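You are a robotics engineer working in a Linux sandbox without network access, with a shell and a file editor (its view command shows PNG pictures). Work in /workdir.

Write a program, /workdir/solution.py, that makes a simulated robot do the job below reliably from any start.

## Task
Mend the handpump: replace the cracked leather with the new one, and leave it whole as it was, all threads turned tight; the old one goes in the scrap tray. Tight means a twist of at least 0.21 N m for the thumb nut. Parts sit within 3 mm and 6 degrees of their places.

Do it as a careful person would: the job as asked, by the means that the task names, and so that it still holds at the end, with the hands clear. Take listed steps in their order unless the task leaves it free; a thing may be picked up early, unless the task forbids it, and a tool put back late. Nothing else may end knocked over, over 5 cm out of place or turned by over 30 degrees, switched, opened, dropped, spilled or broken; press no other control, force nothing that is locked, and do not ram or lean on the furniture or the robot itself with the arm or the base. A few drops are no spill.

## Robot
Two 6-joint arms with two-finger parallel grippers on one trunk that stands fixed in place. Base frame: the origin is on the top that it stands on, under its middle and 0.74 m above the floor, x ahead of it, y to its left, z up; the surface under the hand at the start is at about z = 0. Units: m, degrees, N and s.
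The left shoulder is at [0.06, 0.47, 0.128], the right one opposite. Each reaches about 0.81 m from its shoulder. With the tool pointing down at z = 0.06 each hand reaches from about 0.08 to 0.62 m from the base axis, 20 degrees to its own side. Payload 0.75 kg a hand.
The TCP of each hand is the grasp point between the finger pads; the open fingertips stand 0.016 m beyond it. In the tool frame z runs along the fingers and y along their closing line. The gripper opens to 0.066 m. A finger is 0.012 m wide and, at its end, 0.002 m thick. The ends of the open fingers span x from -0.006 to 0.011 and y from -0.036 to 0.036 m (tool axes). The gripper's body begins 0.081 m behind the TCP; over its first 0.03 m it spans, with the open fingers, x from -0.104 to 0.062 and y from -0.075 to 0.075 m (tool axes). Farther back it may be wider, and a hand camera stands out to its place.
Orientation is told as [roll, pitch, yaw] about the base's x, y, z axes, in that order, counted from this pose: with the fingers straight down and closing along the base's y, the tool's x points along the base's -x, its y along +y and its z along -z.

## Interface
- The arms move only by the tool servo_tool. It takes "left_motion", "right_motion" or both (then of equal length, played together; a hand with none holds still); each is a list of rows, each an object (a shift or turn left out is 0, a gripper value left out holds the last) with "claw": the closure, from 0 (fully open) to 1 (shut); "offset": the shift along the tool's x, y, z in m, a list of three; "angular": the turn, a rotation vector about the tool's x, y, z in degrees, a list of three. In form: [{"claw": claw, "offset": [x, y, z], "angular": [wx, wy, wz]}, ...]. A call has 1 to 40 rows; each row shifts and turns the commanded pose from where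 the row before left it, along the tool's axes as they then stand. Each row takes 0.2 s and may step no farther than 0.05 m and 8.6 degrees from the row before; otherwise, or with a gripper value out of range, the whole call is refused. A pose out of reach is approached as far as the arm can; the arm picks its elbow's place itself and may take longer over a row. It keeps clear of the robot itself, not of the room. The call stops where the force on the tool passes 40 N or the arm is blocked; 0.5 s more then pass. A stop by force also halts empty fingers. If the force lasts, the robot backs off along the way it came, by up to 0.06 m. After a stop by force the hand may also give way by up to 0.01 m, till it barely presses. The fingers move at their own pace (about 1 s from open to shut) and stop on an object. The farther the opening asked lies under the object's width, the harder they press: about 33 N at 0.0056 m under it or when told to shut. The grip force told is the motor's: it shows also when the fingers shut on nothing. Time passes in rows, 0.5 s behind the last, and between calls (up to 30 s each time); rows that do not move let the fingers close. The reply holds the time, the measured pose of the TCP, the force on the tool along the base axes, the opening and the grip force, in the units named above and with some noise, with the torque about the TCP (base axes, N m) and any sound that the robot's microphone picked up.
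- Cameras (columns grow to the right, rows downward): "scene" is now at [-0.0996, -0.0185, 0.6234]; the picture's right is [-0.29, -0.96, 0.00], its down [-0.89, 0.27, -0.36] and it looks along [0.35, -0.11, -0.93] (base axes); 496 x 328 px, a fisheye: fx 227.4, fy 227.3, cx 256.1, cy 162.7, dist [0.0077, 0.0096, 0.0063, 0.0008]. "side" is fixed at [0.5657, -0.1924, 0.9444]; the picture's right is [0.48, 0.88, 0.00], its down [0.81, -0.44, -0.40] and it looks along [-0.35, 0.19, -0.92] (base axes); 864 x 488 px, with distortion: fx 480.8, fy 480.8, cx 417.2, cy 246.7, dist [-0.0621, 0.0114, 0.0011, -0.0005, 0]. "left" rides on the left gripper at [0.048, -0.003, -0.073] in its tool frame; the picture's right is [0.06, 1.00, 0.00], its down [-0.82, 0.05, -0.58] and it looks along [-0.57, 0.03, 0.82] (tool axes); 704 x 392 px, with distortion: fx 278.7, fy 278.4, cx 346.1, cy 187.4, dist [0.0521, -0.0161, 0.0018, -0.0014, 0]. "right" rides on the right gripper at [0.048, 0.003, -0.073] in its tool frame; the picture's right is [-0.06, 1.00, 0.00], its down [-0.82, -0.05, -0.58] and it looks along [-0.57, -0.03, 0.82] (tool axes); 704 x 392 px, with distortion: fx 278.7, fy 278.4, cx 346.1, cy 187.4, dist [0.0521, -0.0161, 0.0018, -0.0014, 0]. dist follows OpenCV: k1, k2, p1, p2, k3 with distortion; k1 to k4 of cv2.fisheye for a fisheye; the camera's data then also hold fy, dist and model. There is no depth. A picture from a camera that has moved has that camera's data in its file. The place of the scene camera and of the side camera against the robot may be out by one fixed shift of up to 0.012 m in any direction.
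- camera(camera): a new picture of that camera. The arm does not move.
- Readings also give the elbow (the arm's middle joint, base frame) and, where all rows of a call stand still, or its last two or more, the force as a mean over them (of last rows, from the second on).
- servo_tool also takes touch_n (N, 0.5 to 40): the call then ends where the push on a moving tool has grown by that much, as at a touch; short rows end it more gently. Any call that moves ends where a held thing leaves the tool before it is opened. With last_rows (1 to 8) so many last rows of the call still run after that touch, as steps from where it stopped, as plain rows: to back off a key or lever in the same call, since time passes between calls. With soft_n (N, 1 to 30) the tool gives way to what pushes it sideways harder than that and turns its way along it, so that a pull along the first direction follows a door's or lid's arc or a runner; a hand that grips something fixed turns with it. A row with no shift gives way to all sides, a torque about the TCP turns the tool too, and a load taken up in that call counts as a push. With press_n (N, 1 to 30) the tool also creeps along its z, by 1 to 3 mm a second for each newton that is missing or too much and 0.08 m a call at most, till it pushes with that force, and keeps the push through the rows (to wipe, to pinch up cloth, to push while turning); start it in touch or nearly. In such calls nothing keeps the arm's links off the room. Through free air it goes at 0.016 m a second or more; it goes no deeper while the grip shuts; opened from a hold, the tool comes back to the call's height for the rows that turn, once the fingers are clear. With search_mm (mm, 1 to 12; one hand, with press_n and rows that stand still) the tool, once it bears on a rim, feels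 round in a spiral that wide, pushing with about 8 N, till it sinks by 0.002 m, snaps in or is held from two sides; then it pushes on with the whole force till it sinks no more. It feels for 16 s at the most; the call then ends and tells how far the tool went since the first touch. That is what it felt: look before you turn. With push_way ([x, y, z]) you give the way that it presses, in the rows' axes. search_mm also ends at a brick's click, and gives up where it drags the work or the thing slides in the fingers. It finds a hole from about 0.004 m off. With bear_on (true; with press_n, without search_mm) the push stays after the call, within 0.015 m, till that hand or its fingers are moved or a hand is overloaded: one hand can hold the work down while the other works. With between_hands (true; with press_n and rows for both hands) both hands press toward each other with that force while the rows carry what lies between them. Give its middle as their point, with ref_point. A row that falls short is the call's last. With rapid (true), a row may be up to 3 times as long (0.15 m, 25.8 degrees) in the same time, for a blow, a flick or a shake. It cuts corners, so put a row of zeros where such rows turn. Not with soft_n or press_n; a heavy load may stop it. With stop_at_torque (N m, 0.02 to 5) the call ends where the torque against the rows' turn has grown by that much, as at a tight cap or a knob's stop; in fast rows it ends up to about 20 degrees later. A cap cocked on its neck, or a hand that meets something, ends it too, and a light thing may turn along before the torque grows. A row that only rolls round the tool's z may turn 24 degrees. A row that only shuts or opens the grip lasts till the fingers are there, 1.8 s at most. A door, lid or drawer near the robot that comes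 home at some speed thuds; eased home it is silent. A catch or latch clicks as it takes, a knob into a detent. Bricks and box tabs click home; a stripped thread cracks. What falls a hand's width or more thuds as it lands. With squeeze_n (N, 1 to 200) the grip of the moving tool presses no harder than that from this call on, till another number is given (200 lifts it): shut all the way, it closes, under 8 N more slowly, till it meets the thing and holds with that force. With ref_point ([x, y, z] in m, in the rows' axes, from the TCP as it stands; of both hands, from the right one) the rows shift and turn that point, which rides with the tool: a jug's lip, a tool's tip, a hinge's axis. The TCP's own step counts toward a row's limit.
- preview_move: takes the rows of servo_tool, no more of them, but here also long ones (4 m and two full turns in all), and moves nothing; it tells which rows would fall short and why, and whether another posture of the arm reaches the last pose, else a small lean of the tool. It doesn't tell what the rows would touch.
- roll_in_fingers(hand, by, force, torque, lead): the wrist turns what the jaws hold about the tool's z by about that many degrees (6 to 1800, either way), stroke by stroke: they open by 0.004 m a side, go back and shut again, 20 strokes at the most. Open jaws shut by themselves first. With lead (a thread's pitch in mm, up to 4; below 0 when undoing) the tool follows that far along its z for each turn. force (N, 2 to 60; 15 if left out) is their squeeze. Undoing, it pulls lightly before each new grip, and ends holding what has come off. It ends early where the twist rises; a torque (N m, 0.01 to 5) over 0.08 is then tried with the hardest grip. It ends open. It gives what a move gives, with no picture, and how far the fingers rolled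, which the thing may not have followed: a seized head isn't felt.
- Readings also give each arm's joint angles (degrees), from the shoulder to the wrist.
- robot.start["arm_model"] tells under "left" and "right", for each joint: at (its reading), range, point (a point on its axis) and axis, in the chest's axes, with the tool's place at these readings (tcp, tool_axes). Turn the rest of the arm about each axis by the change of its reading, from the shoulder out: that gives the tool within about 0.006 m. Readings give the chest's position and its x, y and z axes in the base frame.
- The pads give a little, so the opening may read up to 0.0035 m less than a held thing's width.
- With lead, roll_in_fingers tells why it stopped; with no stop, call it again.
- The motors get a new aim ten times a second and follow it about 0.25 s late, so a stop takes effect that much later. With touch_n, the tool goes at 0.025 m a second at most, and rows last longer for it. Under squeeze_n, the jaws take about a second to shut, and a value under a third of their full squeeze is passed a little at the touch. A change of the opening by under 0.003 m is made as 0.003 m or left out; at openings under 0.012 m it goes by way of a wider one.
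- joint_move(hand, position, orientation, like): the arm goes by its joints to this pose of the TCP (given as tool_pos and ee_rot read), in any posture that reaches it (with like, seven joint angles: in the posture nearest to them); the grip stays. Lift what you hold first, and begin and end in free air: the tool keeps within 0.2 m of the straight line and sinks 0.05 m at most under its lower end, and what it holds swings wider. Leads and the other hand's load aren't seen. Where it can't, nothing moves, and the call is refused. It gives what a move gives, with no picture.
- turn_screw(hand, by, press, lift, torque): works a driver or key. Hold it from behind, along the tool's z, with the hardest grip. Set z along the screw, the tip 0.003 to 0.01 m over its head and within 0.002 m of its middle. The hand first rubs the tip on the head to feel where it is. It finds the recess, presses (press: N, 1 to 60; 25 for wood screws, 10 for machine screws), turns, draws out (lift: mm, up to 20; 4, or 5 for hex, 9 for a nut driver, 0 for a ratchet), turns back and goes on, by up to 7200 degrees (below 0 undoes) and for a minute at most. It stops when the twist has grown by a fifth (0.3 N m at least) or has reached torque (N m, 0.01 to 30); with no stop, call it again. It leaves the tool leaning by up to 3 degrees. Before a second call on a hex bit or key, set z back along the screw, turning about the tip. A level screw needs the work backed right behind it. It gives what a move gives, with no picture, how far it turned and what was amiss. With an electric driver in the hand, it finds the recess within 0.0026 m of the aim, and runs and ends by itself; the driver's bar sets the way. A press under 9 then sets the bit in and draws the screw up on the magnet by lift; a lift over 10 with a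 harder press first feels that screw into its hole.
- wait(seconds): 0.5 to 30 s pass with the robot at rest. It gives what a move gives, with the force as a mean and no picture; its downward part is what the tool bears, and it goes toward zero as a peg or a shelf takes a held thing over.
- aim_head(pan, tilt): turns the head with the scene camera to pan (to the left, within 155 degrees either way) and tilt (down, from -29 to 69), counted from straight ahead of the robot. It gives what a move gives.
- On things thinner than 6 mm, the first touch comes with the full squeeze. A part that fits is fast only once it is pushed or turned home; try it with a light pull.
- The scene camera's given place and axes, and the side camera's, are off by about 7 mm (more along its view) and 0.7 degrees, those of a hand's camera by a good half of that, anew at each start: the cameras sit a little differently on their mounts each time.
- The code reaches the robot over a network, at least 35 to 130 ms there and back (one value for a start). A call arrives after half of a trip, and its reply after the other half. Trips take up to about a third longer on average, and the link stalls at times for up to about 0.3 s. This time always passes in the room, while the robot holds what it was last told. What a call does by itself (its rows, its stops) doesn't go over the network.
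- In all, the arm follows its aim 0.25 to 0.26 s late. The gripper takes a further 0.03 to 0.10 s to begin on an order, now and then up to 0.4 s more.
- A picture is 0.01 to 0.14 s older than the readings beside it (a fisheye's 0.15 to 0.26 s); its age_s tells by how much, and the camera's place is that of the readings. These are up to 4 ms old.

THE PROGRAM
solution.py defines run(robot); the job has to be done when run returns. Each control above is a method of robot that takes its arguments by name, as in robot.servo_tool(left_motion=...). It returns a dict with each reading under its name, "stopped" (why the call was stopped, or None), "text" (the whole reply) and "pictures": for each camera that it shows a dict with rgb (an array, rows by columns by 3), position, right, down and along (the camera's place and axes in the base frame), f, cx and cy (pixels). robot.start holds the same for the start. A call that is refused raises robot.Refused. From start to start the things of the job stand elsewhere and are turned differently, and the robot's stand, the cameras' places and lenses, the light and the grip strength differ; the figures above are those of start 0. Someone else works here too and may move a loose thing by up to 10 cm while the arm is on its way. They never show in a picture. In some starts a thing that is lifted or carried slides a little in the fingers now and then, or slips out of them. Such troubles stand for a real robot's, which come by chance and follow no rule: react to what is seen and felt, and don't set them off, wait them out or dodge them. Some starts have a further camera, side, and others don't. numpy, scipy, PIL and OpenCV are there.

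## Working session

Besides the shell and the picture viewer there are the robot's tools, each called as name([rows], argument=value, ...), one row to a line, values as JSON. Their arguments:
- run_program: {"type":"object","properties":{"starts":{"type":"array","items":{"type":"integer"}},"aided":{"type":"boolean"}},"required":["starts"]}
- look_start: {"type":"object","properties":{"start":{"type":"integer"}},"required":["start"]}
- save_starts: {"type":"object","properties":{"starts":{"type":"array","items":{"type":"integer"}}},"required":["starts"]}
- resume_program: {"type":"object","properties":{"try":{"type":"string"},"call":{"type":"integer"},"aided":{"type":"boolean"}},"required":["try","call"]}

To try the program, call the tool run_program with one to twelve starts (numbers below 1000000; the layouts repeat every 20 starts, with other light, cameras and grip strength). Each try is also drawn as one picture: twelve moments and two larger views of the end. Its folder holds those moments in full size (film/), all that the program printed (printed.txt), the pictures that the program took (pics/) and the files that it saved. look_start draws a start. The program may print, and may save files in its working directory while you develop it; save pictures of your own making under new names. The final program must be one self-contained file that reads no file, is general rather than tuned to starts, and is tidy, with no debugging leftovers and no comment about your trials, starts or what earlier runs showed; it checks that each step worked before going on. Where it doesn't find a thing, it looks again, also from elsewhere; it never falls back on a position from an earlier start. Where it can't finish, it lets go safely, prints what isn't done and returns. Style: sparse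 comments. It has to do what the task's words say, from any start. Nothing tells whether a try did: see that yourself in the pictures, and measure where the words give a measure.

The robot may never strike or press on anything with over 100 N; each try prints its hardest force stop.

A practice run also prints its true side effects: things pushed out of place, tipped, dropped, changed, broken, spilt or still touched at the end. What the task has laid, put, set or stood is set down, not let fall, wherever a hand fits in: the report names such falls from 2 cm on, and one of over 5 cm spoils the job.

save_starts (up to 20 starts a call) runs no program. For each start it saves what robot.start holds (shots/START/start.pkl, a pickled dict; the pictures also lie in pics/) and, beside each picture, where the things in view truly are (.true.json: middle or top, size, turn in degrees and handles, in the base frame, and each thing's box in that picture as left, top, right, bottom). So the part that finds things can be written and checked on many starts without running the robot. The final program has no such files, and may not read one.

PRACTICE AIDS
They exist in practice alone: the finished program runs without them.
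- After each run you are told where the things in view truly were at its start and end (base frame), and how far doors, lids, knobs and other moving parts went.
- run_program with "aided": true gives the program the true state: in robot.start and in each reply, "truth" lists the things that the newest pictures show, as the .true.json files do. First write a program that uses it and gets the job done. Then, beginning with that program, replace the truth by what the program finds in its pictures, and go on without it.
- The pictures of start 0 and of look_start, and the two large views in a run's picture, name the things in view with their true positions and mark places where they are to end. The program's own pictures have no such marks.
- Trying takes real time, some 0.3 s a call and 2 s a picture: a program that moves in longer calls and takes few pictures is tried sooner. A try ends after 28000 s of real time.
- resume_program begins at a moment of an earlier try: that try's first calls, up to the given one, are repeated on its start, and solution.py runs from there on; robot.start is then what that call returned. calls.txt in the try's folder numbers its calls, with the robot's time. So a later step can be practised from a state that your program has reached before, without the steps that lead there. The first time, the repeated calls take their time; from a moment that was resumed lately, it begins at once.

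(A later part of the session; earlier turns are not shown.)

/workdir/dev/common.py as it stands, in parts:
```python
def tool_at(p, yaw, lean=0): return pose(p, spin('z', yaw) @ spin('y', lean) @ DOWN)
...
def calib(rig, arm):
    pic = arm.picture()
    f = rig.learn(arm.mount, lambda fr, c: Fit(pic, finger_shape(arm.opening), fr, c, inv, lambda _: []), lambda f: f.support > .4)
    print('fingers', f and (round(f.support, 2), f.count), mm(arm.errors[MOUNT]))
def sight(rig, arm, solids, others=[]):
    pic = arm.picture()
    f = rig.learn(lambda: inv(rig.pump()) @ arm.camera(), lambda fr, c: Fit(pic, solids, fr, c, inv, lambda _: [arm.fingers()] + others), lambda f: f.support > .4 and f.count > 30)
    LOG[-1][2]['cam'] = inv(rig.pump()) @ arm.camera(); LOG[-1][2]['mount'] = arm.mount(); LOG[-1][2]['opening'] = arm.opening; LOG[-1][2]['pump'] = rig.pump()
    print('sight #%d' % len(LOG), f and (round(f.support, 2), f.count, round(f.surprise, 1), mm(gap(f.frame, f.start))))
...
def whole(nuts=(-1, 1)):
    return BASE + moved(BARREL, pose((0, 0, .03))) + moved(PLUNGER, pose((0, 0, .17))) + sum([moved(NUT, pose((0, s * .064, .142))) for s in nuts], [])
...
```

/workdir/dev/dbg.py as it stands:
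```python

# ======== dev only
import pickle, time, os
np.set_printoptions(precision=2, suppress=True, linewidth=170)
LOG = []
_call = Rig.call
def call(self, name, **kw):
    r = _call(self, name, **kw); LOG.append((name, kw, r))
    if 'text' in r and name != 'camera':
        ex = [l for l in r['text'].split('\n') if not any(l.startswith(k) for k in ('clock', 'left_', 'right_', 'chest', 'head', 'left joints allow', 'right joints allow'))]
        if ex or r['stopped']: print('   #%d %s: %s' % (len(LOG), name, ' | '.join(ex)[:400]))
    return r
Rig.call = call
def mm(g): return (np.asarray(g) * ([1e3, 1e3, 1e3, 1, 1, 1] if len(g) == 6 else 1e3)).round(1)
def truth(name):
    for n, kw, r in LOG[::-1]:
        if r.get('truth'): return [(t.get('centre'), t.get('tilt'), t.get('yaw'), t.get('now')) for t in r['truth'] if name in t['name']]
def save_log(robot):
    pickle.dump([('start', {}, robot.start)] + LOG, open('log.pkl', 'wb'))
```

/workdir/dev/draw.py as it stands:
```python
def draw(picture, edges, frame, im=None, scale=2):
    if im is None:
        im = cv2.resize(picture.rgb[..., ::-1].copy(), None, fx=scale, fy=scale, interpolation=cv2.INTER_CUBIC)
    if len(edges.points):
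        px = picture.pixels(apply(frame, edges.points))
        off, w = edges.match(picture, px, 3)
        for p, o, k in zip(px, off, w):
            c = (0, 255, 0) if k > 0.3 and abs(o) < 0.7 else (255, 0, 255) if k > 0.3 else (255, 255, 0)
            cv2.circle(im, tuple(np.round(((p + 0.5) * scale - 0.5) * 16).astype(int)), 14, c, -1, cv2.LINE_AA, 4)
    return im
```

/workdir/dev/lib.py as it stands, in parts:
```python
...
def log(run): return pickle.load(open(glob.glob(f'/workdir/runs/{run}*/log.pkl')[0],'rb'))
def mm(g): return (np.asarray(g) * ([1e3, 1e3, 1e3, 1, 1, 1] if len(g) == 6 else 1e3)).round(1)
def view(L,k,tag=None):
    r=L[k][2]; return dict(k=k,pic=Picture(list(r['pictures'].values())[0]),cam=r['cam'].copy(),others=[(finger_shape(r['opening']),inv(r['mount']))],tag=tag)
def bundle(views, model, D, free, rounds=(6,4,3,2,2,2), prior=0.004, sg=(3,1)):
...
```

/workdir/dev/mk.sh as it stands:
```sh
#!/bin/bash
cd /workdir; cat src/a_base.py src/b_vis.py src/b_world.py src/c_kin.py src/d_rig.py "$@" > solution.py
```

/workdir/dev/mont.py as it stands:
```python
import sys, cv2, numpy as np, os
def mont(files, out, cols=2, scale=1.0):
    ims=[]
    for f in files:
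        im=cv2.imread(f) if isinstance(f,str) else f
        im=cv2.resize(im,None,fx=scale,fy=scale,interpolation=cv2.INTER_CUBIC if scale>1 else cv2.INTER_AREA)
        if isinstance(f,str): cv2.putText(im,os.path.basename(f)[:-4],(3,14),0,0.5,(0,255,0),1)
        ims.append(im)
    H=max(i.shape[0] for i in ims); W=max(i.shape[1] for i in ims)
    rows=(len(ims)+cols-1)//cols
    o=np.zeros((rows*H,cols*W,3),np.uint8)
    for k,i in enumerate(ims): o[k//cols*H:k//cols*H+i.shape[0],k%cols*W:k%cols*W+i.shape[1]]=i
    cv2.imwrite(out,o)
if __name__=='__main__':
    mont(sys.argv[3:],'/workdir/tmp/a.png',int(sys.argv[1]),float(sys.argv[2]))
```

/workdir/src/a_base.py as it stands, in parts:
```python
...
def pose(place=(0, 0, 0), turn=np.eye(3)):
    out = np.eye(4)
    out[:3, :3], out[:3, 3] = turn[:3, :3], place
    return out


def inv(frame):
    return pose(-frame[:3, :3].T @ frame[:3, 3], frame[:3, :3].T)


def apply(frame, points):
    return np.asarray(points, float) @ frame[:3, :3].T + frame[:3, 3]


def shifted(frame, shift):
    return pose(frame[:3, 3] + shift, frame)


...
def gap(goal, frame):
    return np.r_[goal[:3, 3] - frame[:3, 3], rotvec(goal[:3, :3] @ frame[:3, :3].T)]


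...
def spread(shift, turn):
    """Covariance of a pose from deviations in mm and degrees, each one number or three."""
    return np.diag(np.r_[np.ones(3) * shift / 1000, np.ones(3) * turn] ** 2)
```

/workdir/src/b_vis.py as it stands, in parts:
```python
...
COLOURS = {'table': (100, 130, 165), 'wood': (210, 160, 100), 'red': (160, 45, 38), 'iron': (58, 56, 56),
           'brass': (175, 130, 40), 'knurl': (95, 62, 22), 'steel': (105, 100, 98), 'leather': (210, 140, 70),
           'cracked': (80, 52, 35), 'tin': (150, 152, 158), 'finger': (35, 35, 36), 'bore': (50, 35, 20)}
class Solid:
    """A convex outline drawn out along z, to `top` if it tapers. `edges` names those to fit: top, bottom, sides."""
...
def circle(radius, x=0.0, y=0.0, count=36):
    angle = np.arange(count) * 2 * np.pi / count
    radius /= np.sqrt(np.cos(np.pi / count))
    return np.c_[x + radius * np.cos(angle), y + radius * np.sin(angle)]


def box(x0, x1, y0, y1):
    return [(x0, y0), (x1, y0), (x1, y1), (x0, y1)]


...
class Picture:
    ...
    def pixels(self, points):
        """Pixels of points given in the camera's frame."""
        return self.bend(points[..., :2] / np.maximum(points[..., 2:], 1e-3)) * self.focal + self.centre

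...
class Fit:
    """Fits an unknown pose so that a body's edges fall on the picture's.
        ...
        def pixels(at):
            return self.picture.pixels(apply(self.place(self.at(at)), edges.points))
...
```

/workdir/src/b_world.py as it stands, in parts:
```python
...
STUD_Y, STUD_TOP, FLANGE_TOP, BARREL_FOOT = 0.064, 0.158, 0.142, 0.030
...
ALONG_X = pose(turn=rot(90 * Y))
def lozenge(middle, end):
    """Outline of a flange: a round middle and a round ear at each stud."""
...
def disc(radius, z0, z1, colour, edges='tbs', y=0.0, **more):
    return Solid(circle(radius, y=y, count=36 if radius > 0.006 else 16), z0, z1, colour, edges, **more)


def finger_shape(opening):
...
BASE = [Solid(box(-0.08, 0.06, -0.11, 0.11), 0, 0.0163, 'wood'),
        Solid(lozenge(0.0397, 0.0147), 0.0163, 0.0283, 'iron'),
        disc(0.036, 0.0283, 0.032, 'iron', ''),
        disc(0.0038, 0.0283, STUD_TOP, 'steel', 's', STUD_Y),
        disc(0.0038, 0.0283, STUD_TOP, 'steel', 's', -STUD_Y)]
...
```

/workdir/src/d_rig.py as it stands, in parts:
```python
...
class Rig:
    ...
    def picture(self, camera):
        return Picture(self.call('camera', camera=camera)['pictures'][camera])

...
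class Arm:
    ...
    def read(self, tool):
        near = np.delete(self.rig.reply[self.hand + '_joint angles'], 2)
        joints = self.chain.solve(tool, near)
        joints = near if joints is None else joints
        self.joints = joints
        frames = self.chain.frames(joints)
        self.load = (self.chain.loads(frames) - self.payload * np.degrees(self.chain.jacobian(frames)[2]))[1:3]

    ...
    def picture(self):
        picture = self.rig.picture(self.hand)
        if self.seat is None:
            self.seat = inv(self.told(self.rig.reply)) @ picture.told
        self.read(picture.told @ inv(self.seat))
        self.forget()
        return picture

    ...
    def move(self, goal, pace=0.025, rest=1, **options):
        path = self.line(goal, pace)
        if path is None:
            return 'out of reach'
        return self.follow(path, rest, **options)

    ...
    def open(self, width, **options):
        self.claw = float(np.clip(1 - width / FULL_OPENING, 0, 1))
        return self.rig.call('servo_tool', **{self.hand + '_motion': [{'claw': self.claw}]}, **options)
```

View /workdir/tmp/a.png

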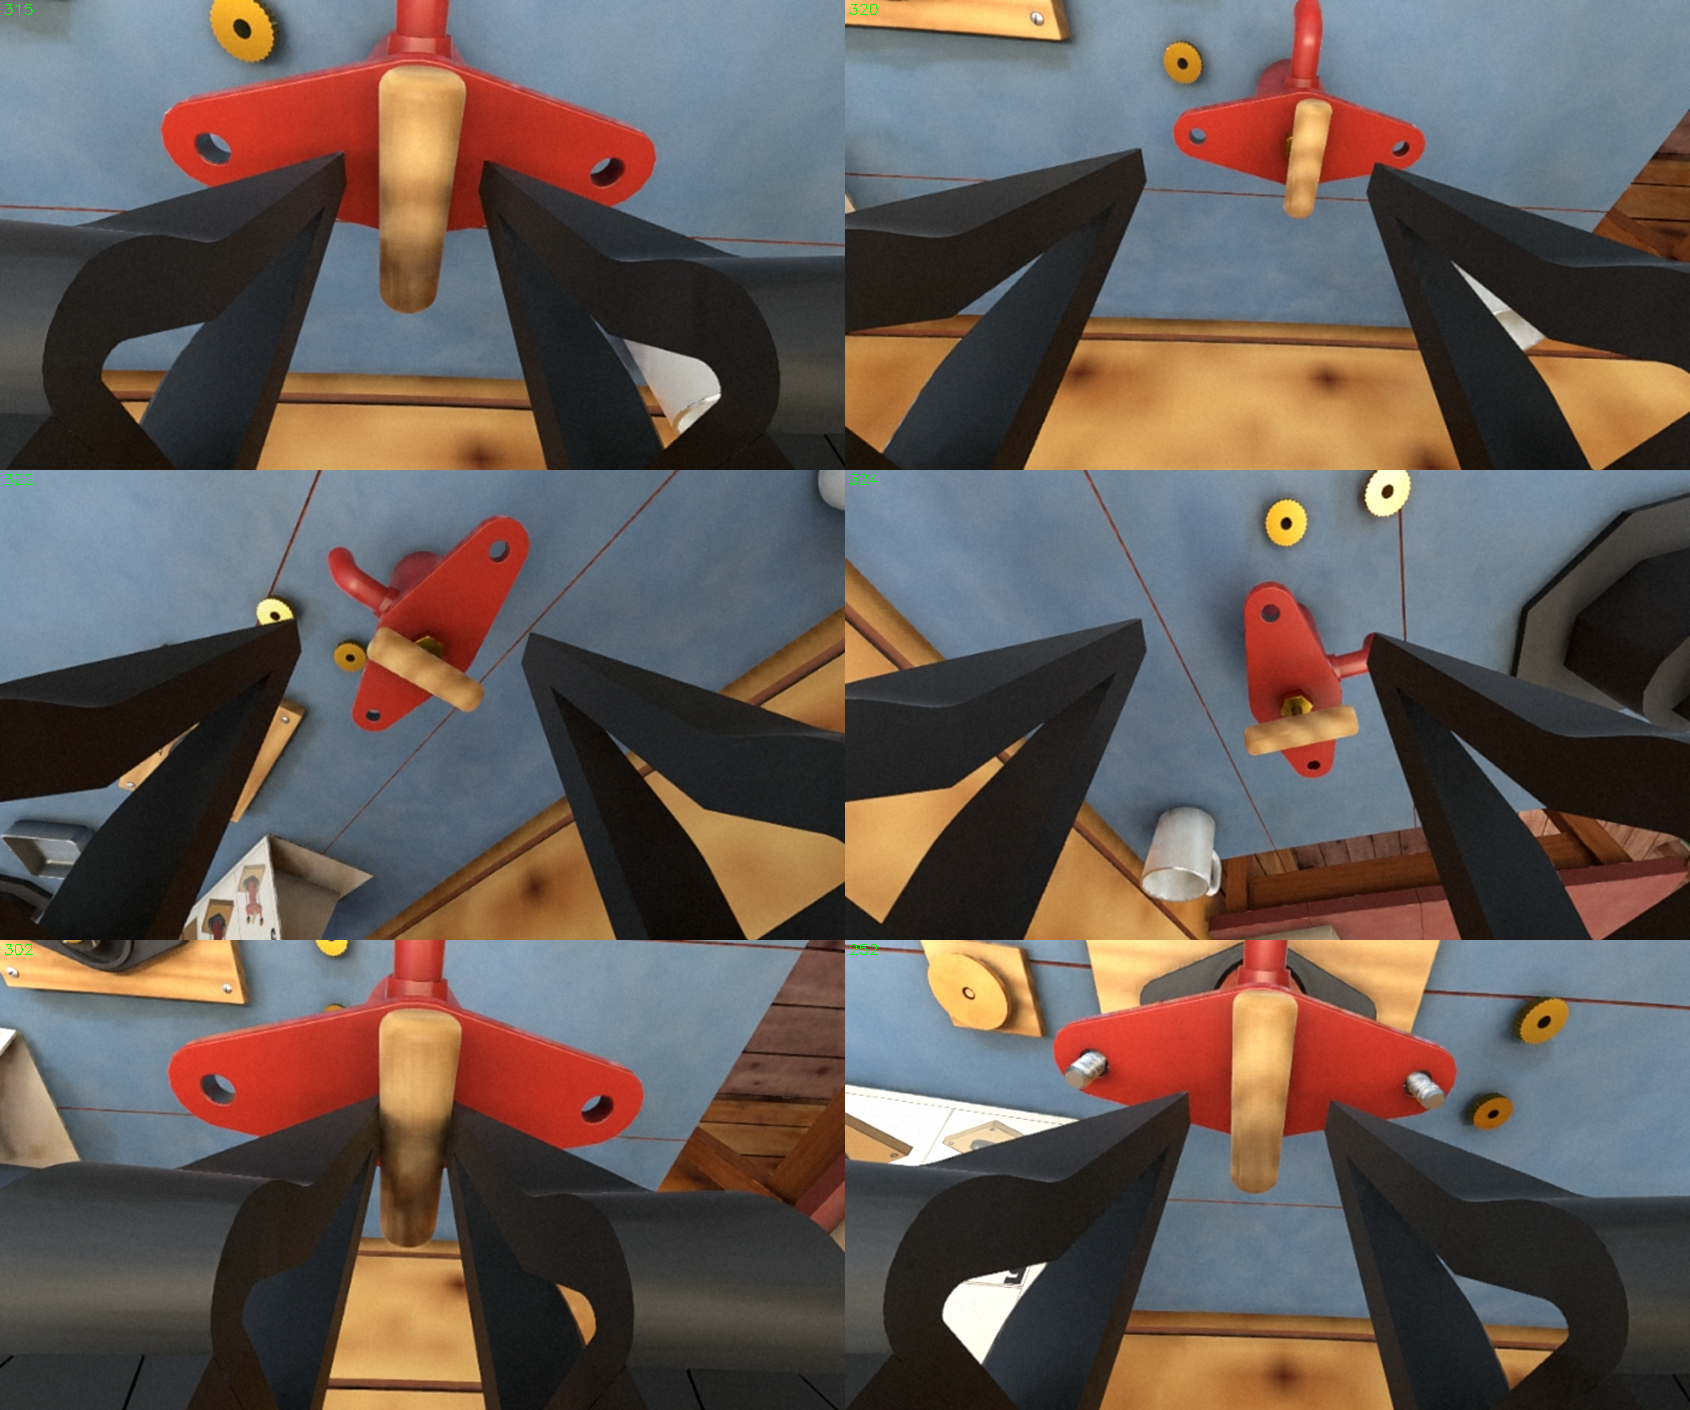

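```bash
cd /workdir; cat > dev/c9.py <<'EOF'
exec(open('/workdir/dev/lib.py').read())
COLOURS.update(cracked=(66,62,62),shade=(45,36,15),crack=(200,190,170),thread=(150,145,140),paint=(65,55,42),stem=(110,65,12),hole=(70,50,55))
L=log('008')
V=[view(L,k,'bare') for k in (442,444,446,448,450,452,454,456)]+[view(L,k,'leather') for k in (378,380,382,386,388,390,392)]+[view(L,k,'weight') for k in (287,289,291,293,297,299,327,329,334,338,343,347)]
ks=[k for k,(n,kw,r) in enumerate(L) if 'cam' in r]
V+=[view(L,k,'whole') for k in ks[:6]]+[view(L,k,'nonuts') for k in ks if 240<k<253]
for k in (320,322,324):
    v=view(L,k,'table'); v['cam']=shifted(v['cam'],[-.367+.006,-.388-.002,.03]); V.append(v)
for v in V: v['cam'][2,3]+=.001
def model(d,tag):
    S=[]
    if tag!='table':
      S=[Solid(box(d['bx0'],d['bx1'],-d['by'],d['by']),d['b0'],d['bz'],'wood'),Solid(lozenge(d['fm'],d['fe']),d['f0'],d['fz'],'iron'),
       disc(d['ring'],d['fz'],d['ringz'],'iron',''),
       Solid([(d['ax0'],0),(d['ax1'],-d['ay']),(d['ax1'],d['ay'])],d['bz'],d['bz']+1e-4,'paint','t')]
      for s in (-1,1):
        S+=[disc(d['sr'],d['fz'],d['sz']-.002,'steel','s',s*STUD_Y),Solid(circle(d['sr'],0,s*STUD_Y,16),d['sz']-.002,d['sz'],'thread','t',top=circle(d['st'],0,s*STUD_Y,16))]
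    if tag in('bare','leather','weight'):
      S+=[disc(d['seat'],d['fz'],d['seatz'],'brass','t',side='shade'),disc(d['pin'],d['seatz'],d['pinz']-.002,'stem','s'),Solid(circle(d['pin'],count=16),d['pinz']-.002,d['pinz'],'brass','t',top=circle(d['pint'],count=16))]
      for k in range(6):
        a=np.radians(60*k+30); S.append(Solid(circle(d['hr'],d['hd']*np.cos(a),d['hd']*np.sin(a),12),d['seatz'],d['seatz']+1e-4,'bore','t'))
    if tag in('leather','weight'): S.append(disc(d['lr'],d['seatz'],d['lz'],'cracked','t'))
    if tag=='weight': S+=[disc(d['wr'],d['lz'],d['wz'],'brass','t',side='shade'),disc(d['tr'],d['wz'],d['tz'],'brass','ts',side='stem'),disc(d['wb'],d['tz'],d['tz']+1e-4,'bore','t')]
    if tag in('whole','nonuts','table'):
        S+=[disc(d['br'],.03,d['tz0'],'red','s'),Solid(lozenge(d['tm'],d['te']),d['tz0'],d['tz1'],'red'),disc(.0095,.142,.15,'brass',''),
            Solid(circle(d['hr2']),-d['hl'],d['hl'],'wood','stb',shifted(ALONG_X,[0,0,d['hz']])),disc(.003,.15,.165,'steel',''),
            Solid(circle(d['spr']),-.058,-.036,'red','s',shifted(ALONG_X,[0,0,d['spz']])),Solid(circle(.012),-.036,-.025,'red','',shifted(ALONG_X,[0,0,d['spz']])),
            Solid(circle(.009,-.066,0),.09,.118,'red','')]
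        for s in (-1,1):
            if tag=='whole': S+=[disc(d['nr'],d['nz'],.158,'brass','ts',s*STUD_Y,side='knurl'),disc(.01,.142,d['nz'],'knurl','',s*STUD_Y),disc(d['nb'],.158,.1581,'bore','t',s*STUD_Y)]
            else: S+=[disc(d['fh'],d['tz1'],d['tz1']+1e-4,'hole','t',s*STUD_Y)]
    return S
D=dict(b0=.001,f0=.017,bx0=-.08,bx1=.06,by=.11,bz=.0173,fm=.0397,fe=.0147,fz=.0293,ring=.036,ringz=.034,seat=.017,seatz=.042,pin=.0027,pinz=.064,pint=.0015,sr=.0038,sz=.159,st=.0027,hr=.0033,hd=.0095,lr=.022,lz=.047,wr=.016,wz=.054,tr=.009,tz=.071,wb=.0035,ax0=-.075,ax1=-.062,ay=.01,
 br=.029,tz0=.133,tz1=.142,tm=.0308,te=.0146,hr2=.009,hl=.032,hz=.17,spr=.008,spz=.112,nr=.0148,nz=.146,nb=.004,fh=.0052)
D=bundle(V,model,D,[k for k in D if k not in('ring','ringz','seatz','tz','lz')],rounds=(10,8,6,4,3,2,2,2))
ims=[draw(v['pic'],v['edges'],inv(v['cam']))[0:620,300:1140] for v in V if v['k'] in (ks[0],ks[1],ks[3],252,320,322)]
mont(ims,'/workdir/tmp/a.png',3,.7)
EOF
python3 dev/c9.py
cat > dev/c10.py <<'EOF'
exec(open('/workdir/dev/lib.py').read())
def hand(w):
    B=[(-.03,.032,-.076,.076,-.125,-.079),(-.065,-.03,-.02,.02,-.135,-.095),(-.106,-.055,-.023,.023,-.14,-.09),(-.03,.04,-.035,.035,-.225,-.125),(.03,.064,-.018,.018,-.09,-.057)]
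    return [Solid(box(*b[:4]),*b[4:],'finger') for b in B]+finger_shape(w)
ims=[]
for run,k,j in (('008',349,347),('008',414,408),('008',281,280),('008',285,284)):
    L=log(run); pic=Picture(L[k][2]['pictures']['side']); r=L[j][2]; T=r['pump']@r['cam']@inv(r['mount']); T=shifted(T,np.array([.275,.1,0])-r['pump'][:3,3])
    f=Fit(pic,BASE,pic.told,spread(8,.7),lambda c: inv(c)@pose((.275,.1,0)),lambda c:[(hand(r['opening']),inv(c)@T)])
    if not ims: cam=f.frame
    print(f.support,mm(gap(f.frame,pic.told)))
    c=pic.pixels(apply(inv(cam),apply(T,[0,0,-.1]))).astype(int); x0,y0=max(c[0]-90,0),max(c[1]-75,0); sc=4
    im=cv2.resize(pic.rgb[y0:y0+150,x0:x0+180,::-1].copy(),None,fx=sc,fy=sc,interpolation=cv2.INTER_CUBIC)
    im=(255*(im/255)**.6).astype(np.uint8)
    for s,col in zip(hand(r['opening'])[:5],((0,255,0),(255,255,0),(0,0,255),(255,0,255),(0,255,255))):
        P=(pic.pixels(apply(inv(cam)@T,np.vstack([s.low,s.high])))-[x0,y0]+.5)*sc
        cv2.polylines(im,[cv2.convexHull(P.astype(np.int32))],True,col,1,cv2.LINE_AA)
    ims.append(im)
mont(ims,'/workdir/tmp/b.png',2,1)
EOF
python3 dev/c10.py
```

```text
rms 0.233 15156
b0=1.05(0.16), f0=19.05(0.09), bx0=-79.65(0.04), bx1=59.64(0.06), by=109.60(0.06), bz=17.22(0.08), fm=39.78(0.03), fe=14.76(0.04), fz=29.19(0.07), seat=17.04(0.03), pin=2.94(0.06), pinz=63.96(0.15), pint=1.74(0.08), sr=3.71(0.02), sz=159.03(0.09), st=2.97(0.04), hr=3.33(0.03), hd=9.49(0.04), lr=21.93(0.03), wr=16.00(0.03), wz=54.03(0.08), tr=8.96(0.03), wb=3.40(0.05), ax0=-74.83(0.15), ax1=-62.72(0.06), ay=9.53(0.14), br=29.02(0.08), tz0=132.83(0.23), tz1=141.36(0.12), tm=30.72(0.05), te=14.62(0.04), hr2=9.07(0.03), hl=31.48(0.07), hz=169.64(0.12), spr=8.12(0.07), spz=113.62(0.18), nr=14.79(0.03), nz=146.00(4.00), nb=4.38(0.05), fh=5.13(0.07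)
0.7963853493713692 [ 2.  -2.6 -2.6 -0.6 -0.1 -0.1]
0.8226194820520927 [ 1.1 -3.  -1.4 -0.6 -0.1 -0.2]
0.5645849627271022 [ 2.5 -0.8 -6.5 -0.5 -0.1 -0.4]
0.7262568119180186 [ 2.7 -0.5 -7.2 -0.6 -0.1 -0.4]
```

View /workdir/tmp/a.png

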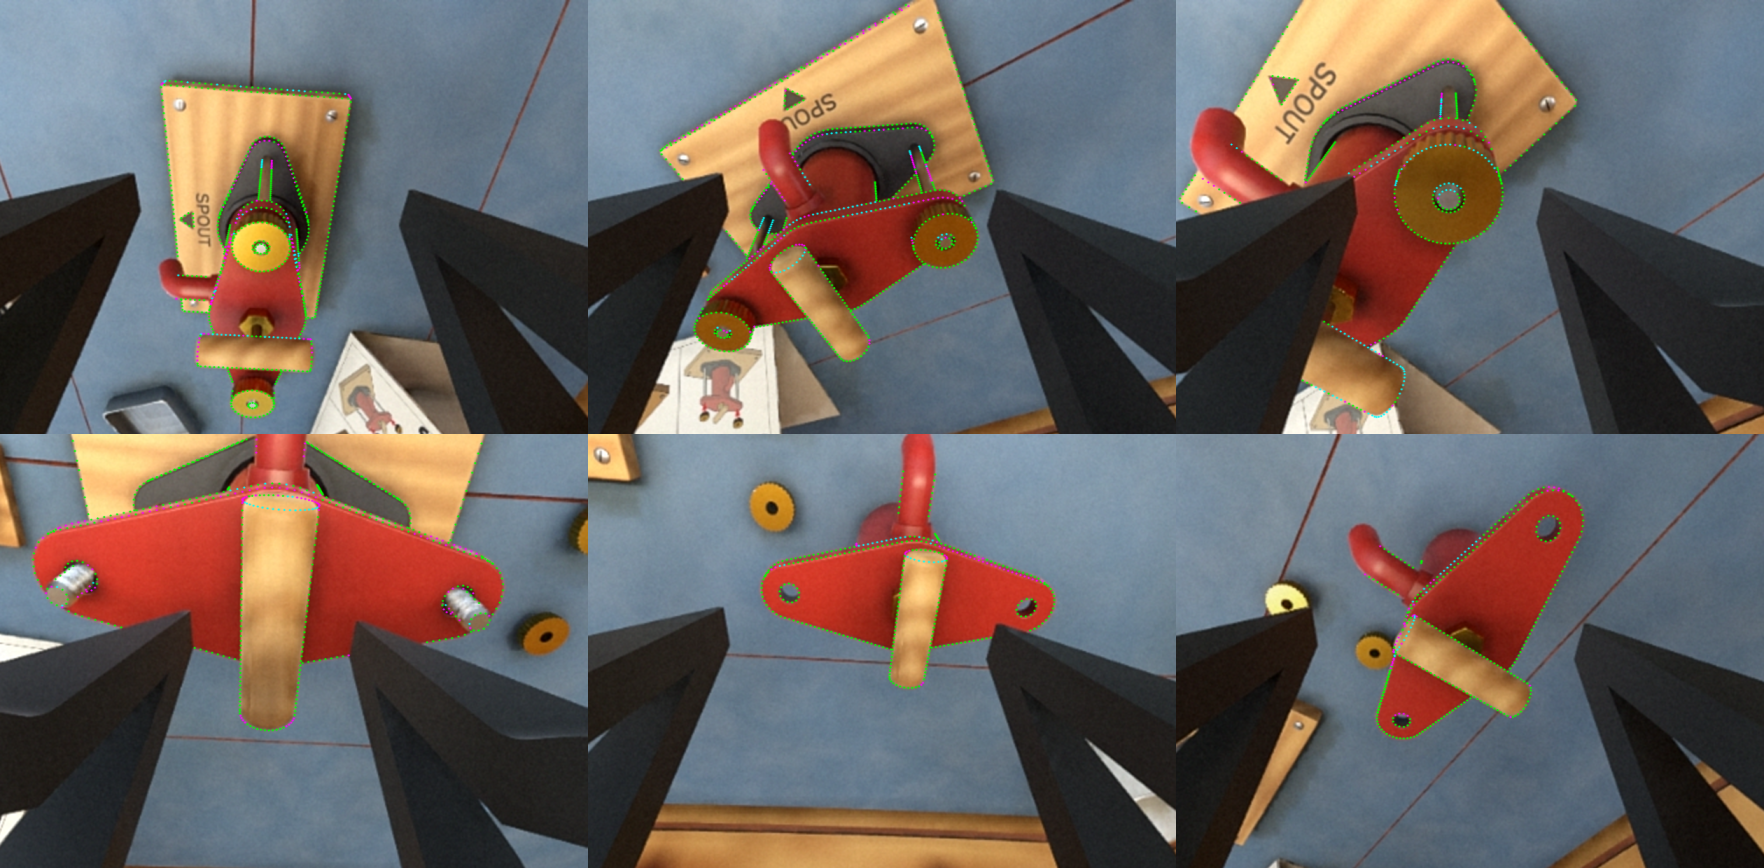

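View /workdir/tmp/b.png

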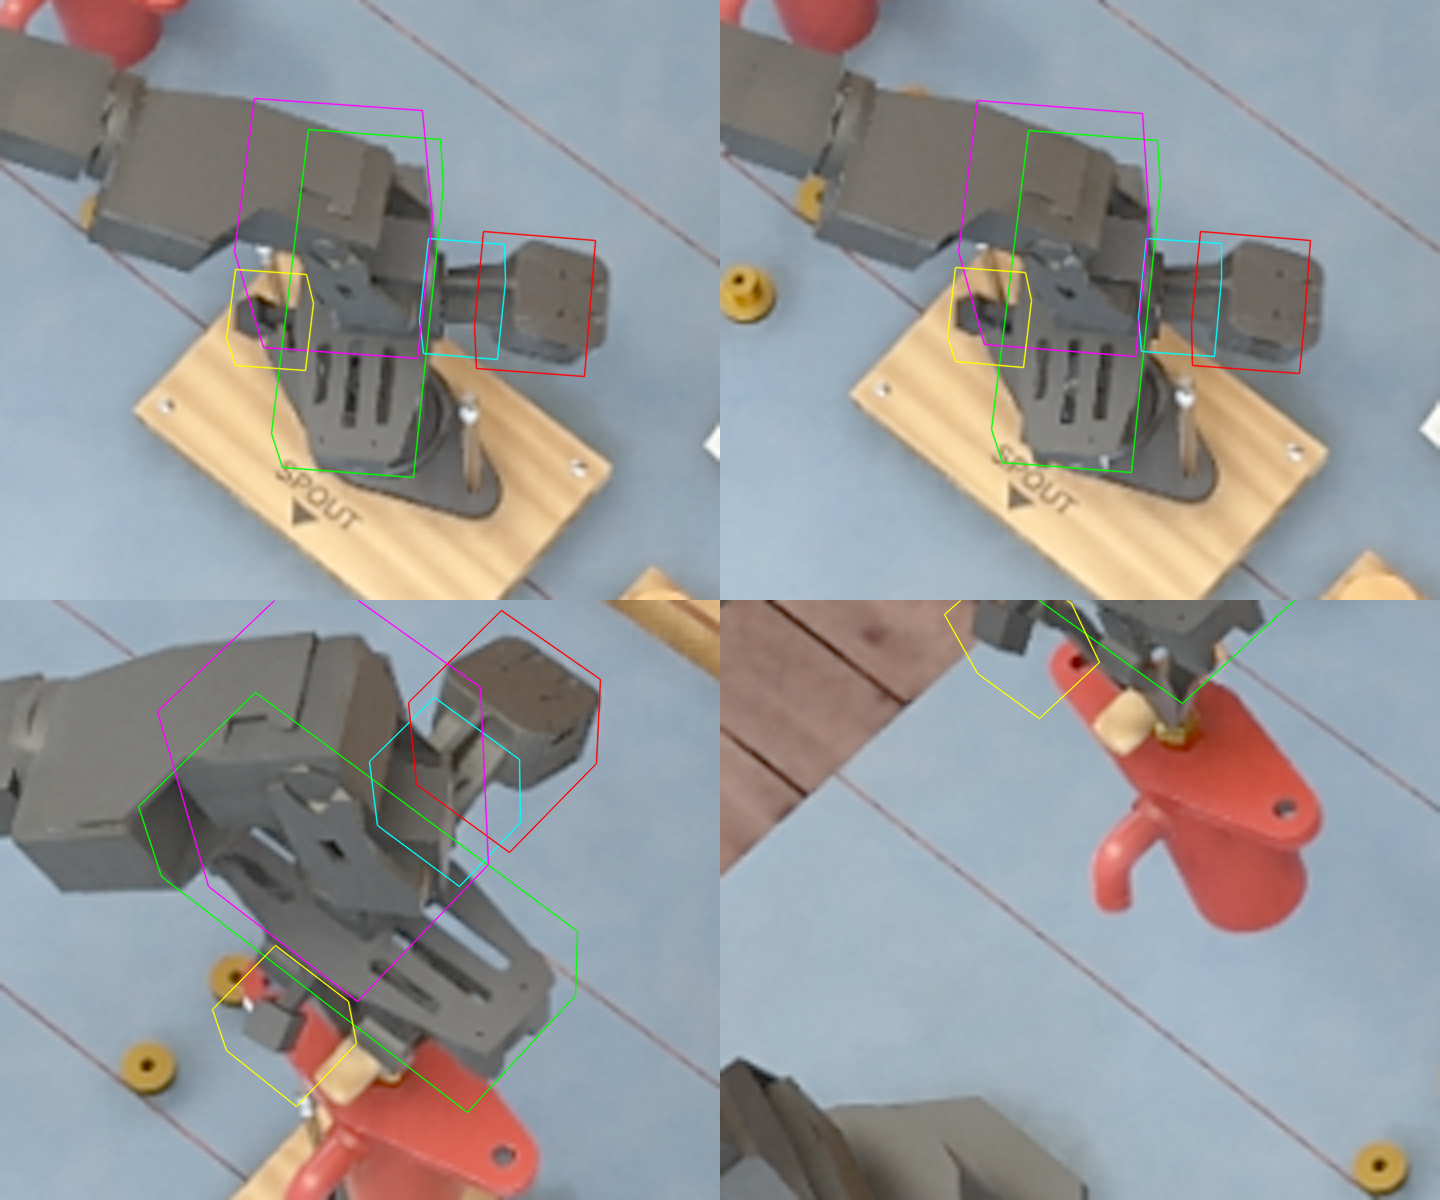

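```bash
cd /workdir; cat > dev/e7.py <<'EOF'
def go(rig, robot):
    L, R = rig.arms['left'], rig.arms['right']
    T = {t['name']: t for t in robot.start['truth']}
    rig.call('wait', seconds=1)
    for arm, s in ((L, 1), (R, -1)):
        calib(rig, arm); arm.move(tool_at((.24, s * .42, .32), 0))
    rig.call('aim_head', pan=-12, tilt=62); rig.call('wait', seconds=1); rig.picture('scene')
    T = {t['name']: t for t in LOG[-1][2]['truth']}
    rig.state[:2] = T['pump plunger']['centre'][:2]
    P = rig.pump
    for p, yaw in (((-.02, .1, .26), -70), ((-.05, .06, .23), -20)):
        L.move(P() @ tool_at(p, yaw), rest=3); sight(rig, L, whole())
    L.move(tool_at((.24, .42, .32), 0))
    for p, yaw in (((-.02, -.15, .29), 80),):
        R.move(P() @ tool_at(p, yaw), rest=3); sight(rig, R, whole())
    for name in ('peg board', 'scrap tray'):
        c = T[name]['centre']
        for z, dx in ((.29, -.04), (.16, -.03)):
            R.move(tool_at((c[0] + dx, c[1], z), 0, -10), rest=3); sight(rig, R, whole())
        R.move(tool_at((c[0] - .04, c[1], .29), 0, -10))
EOF
dev/mk.sh dev/dbg.py dev/common.py dev/e7.py
```

```text
(no output)
```

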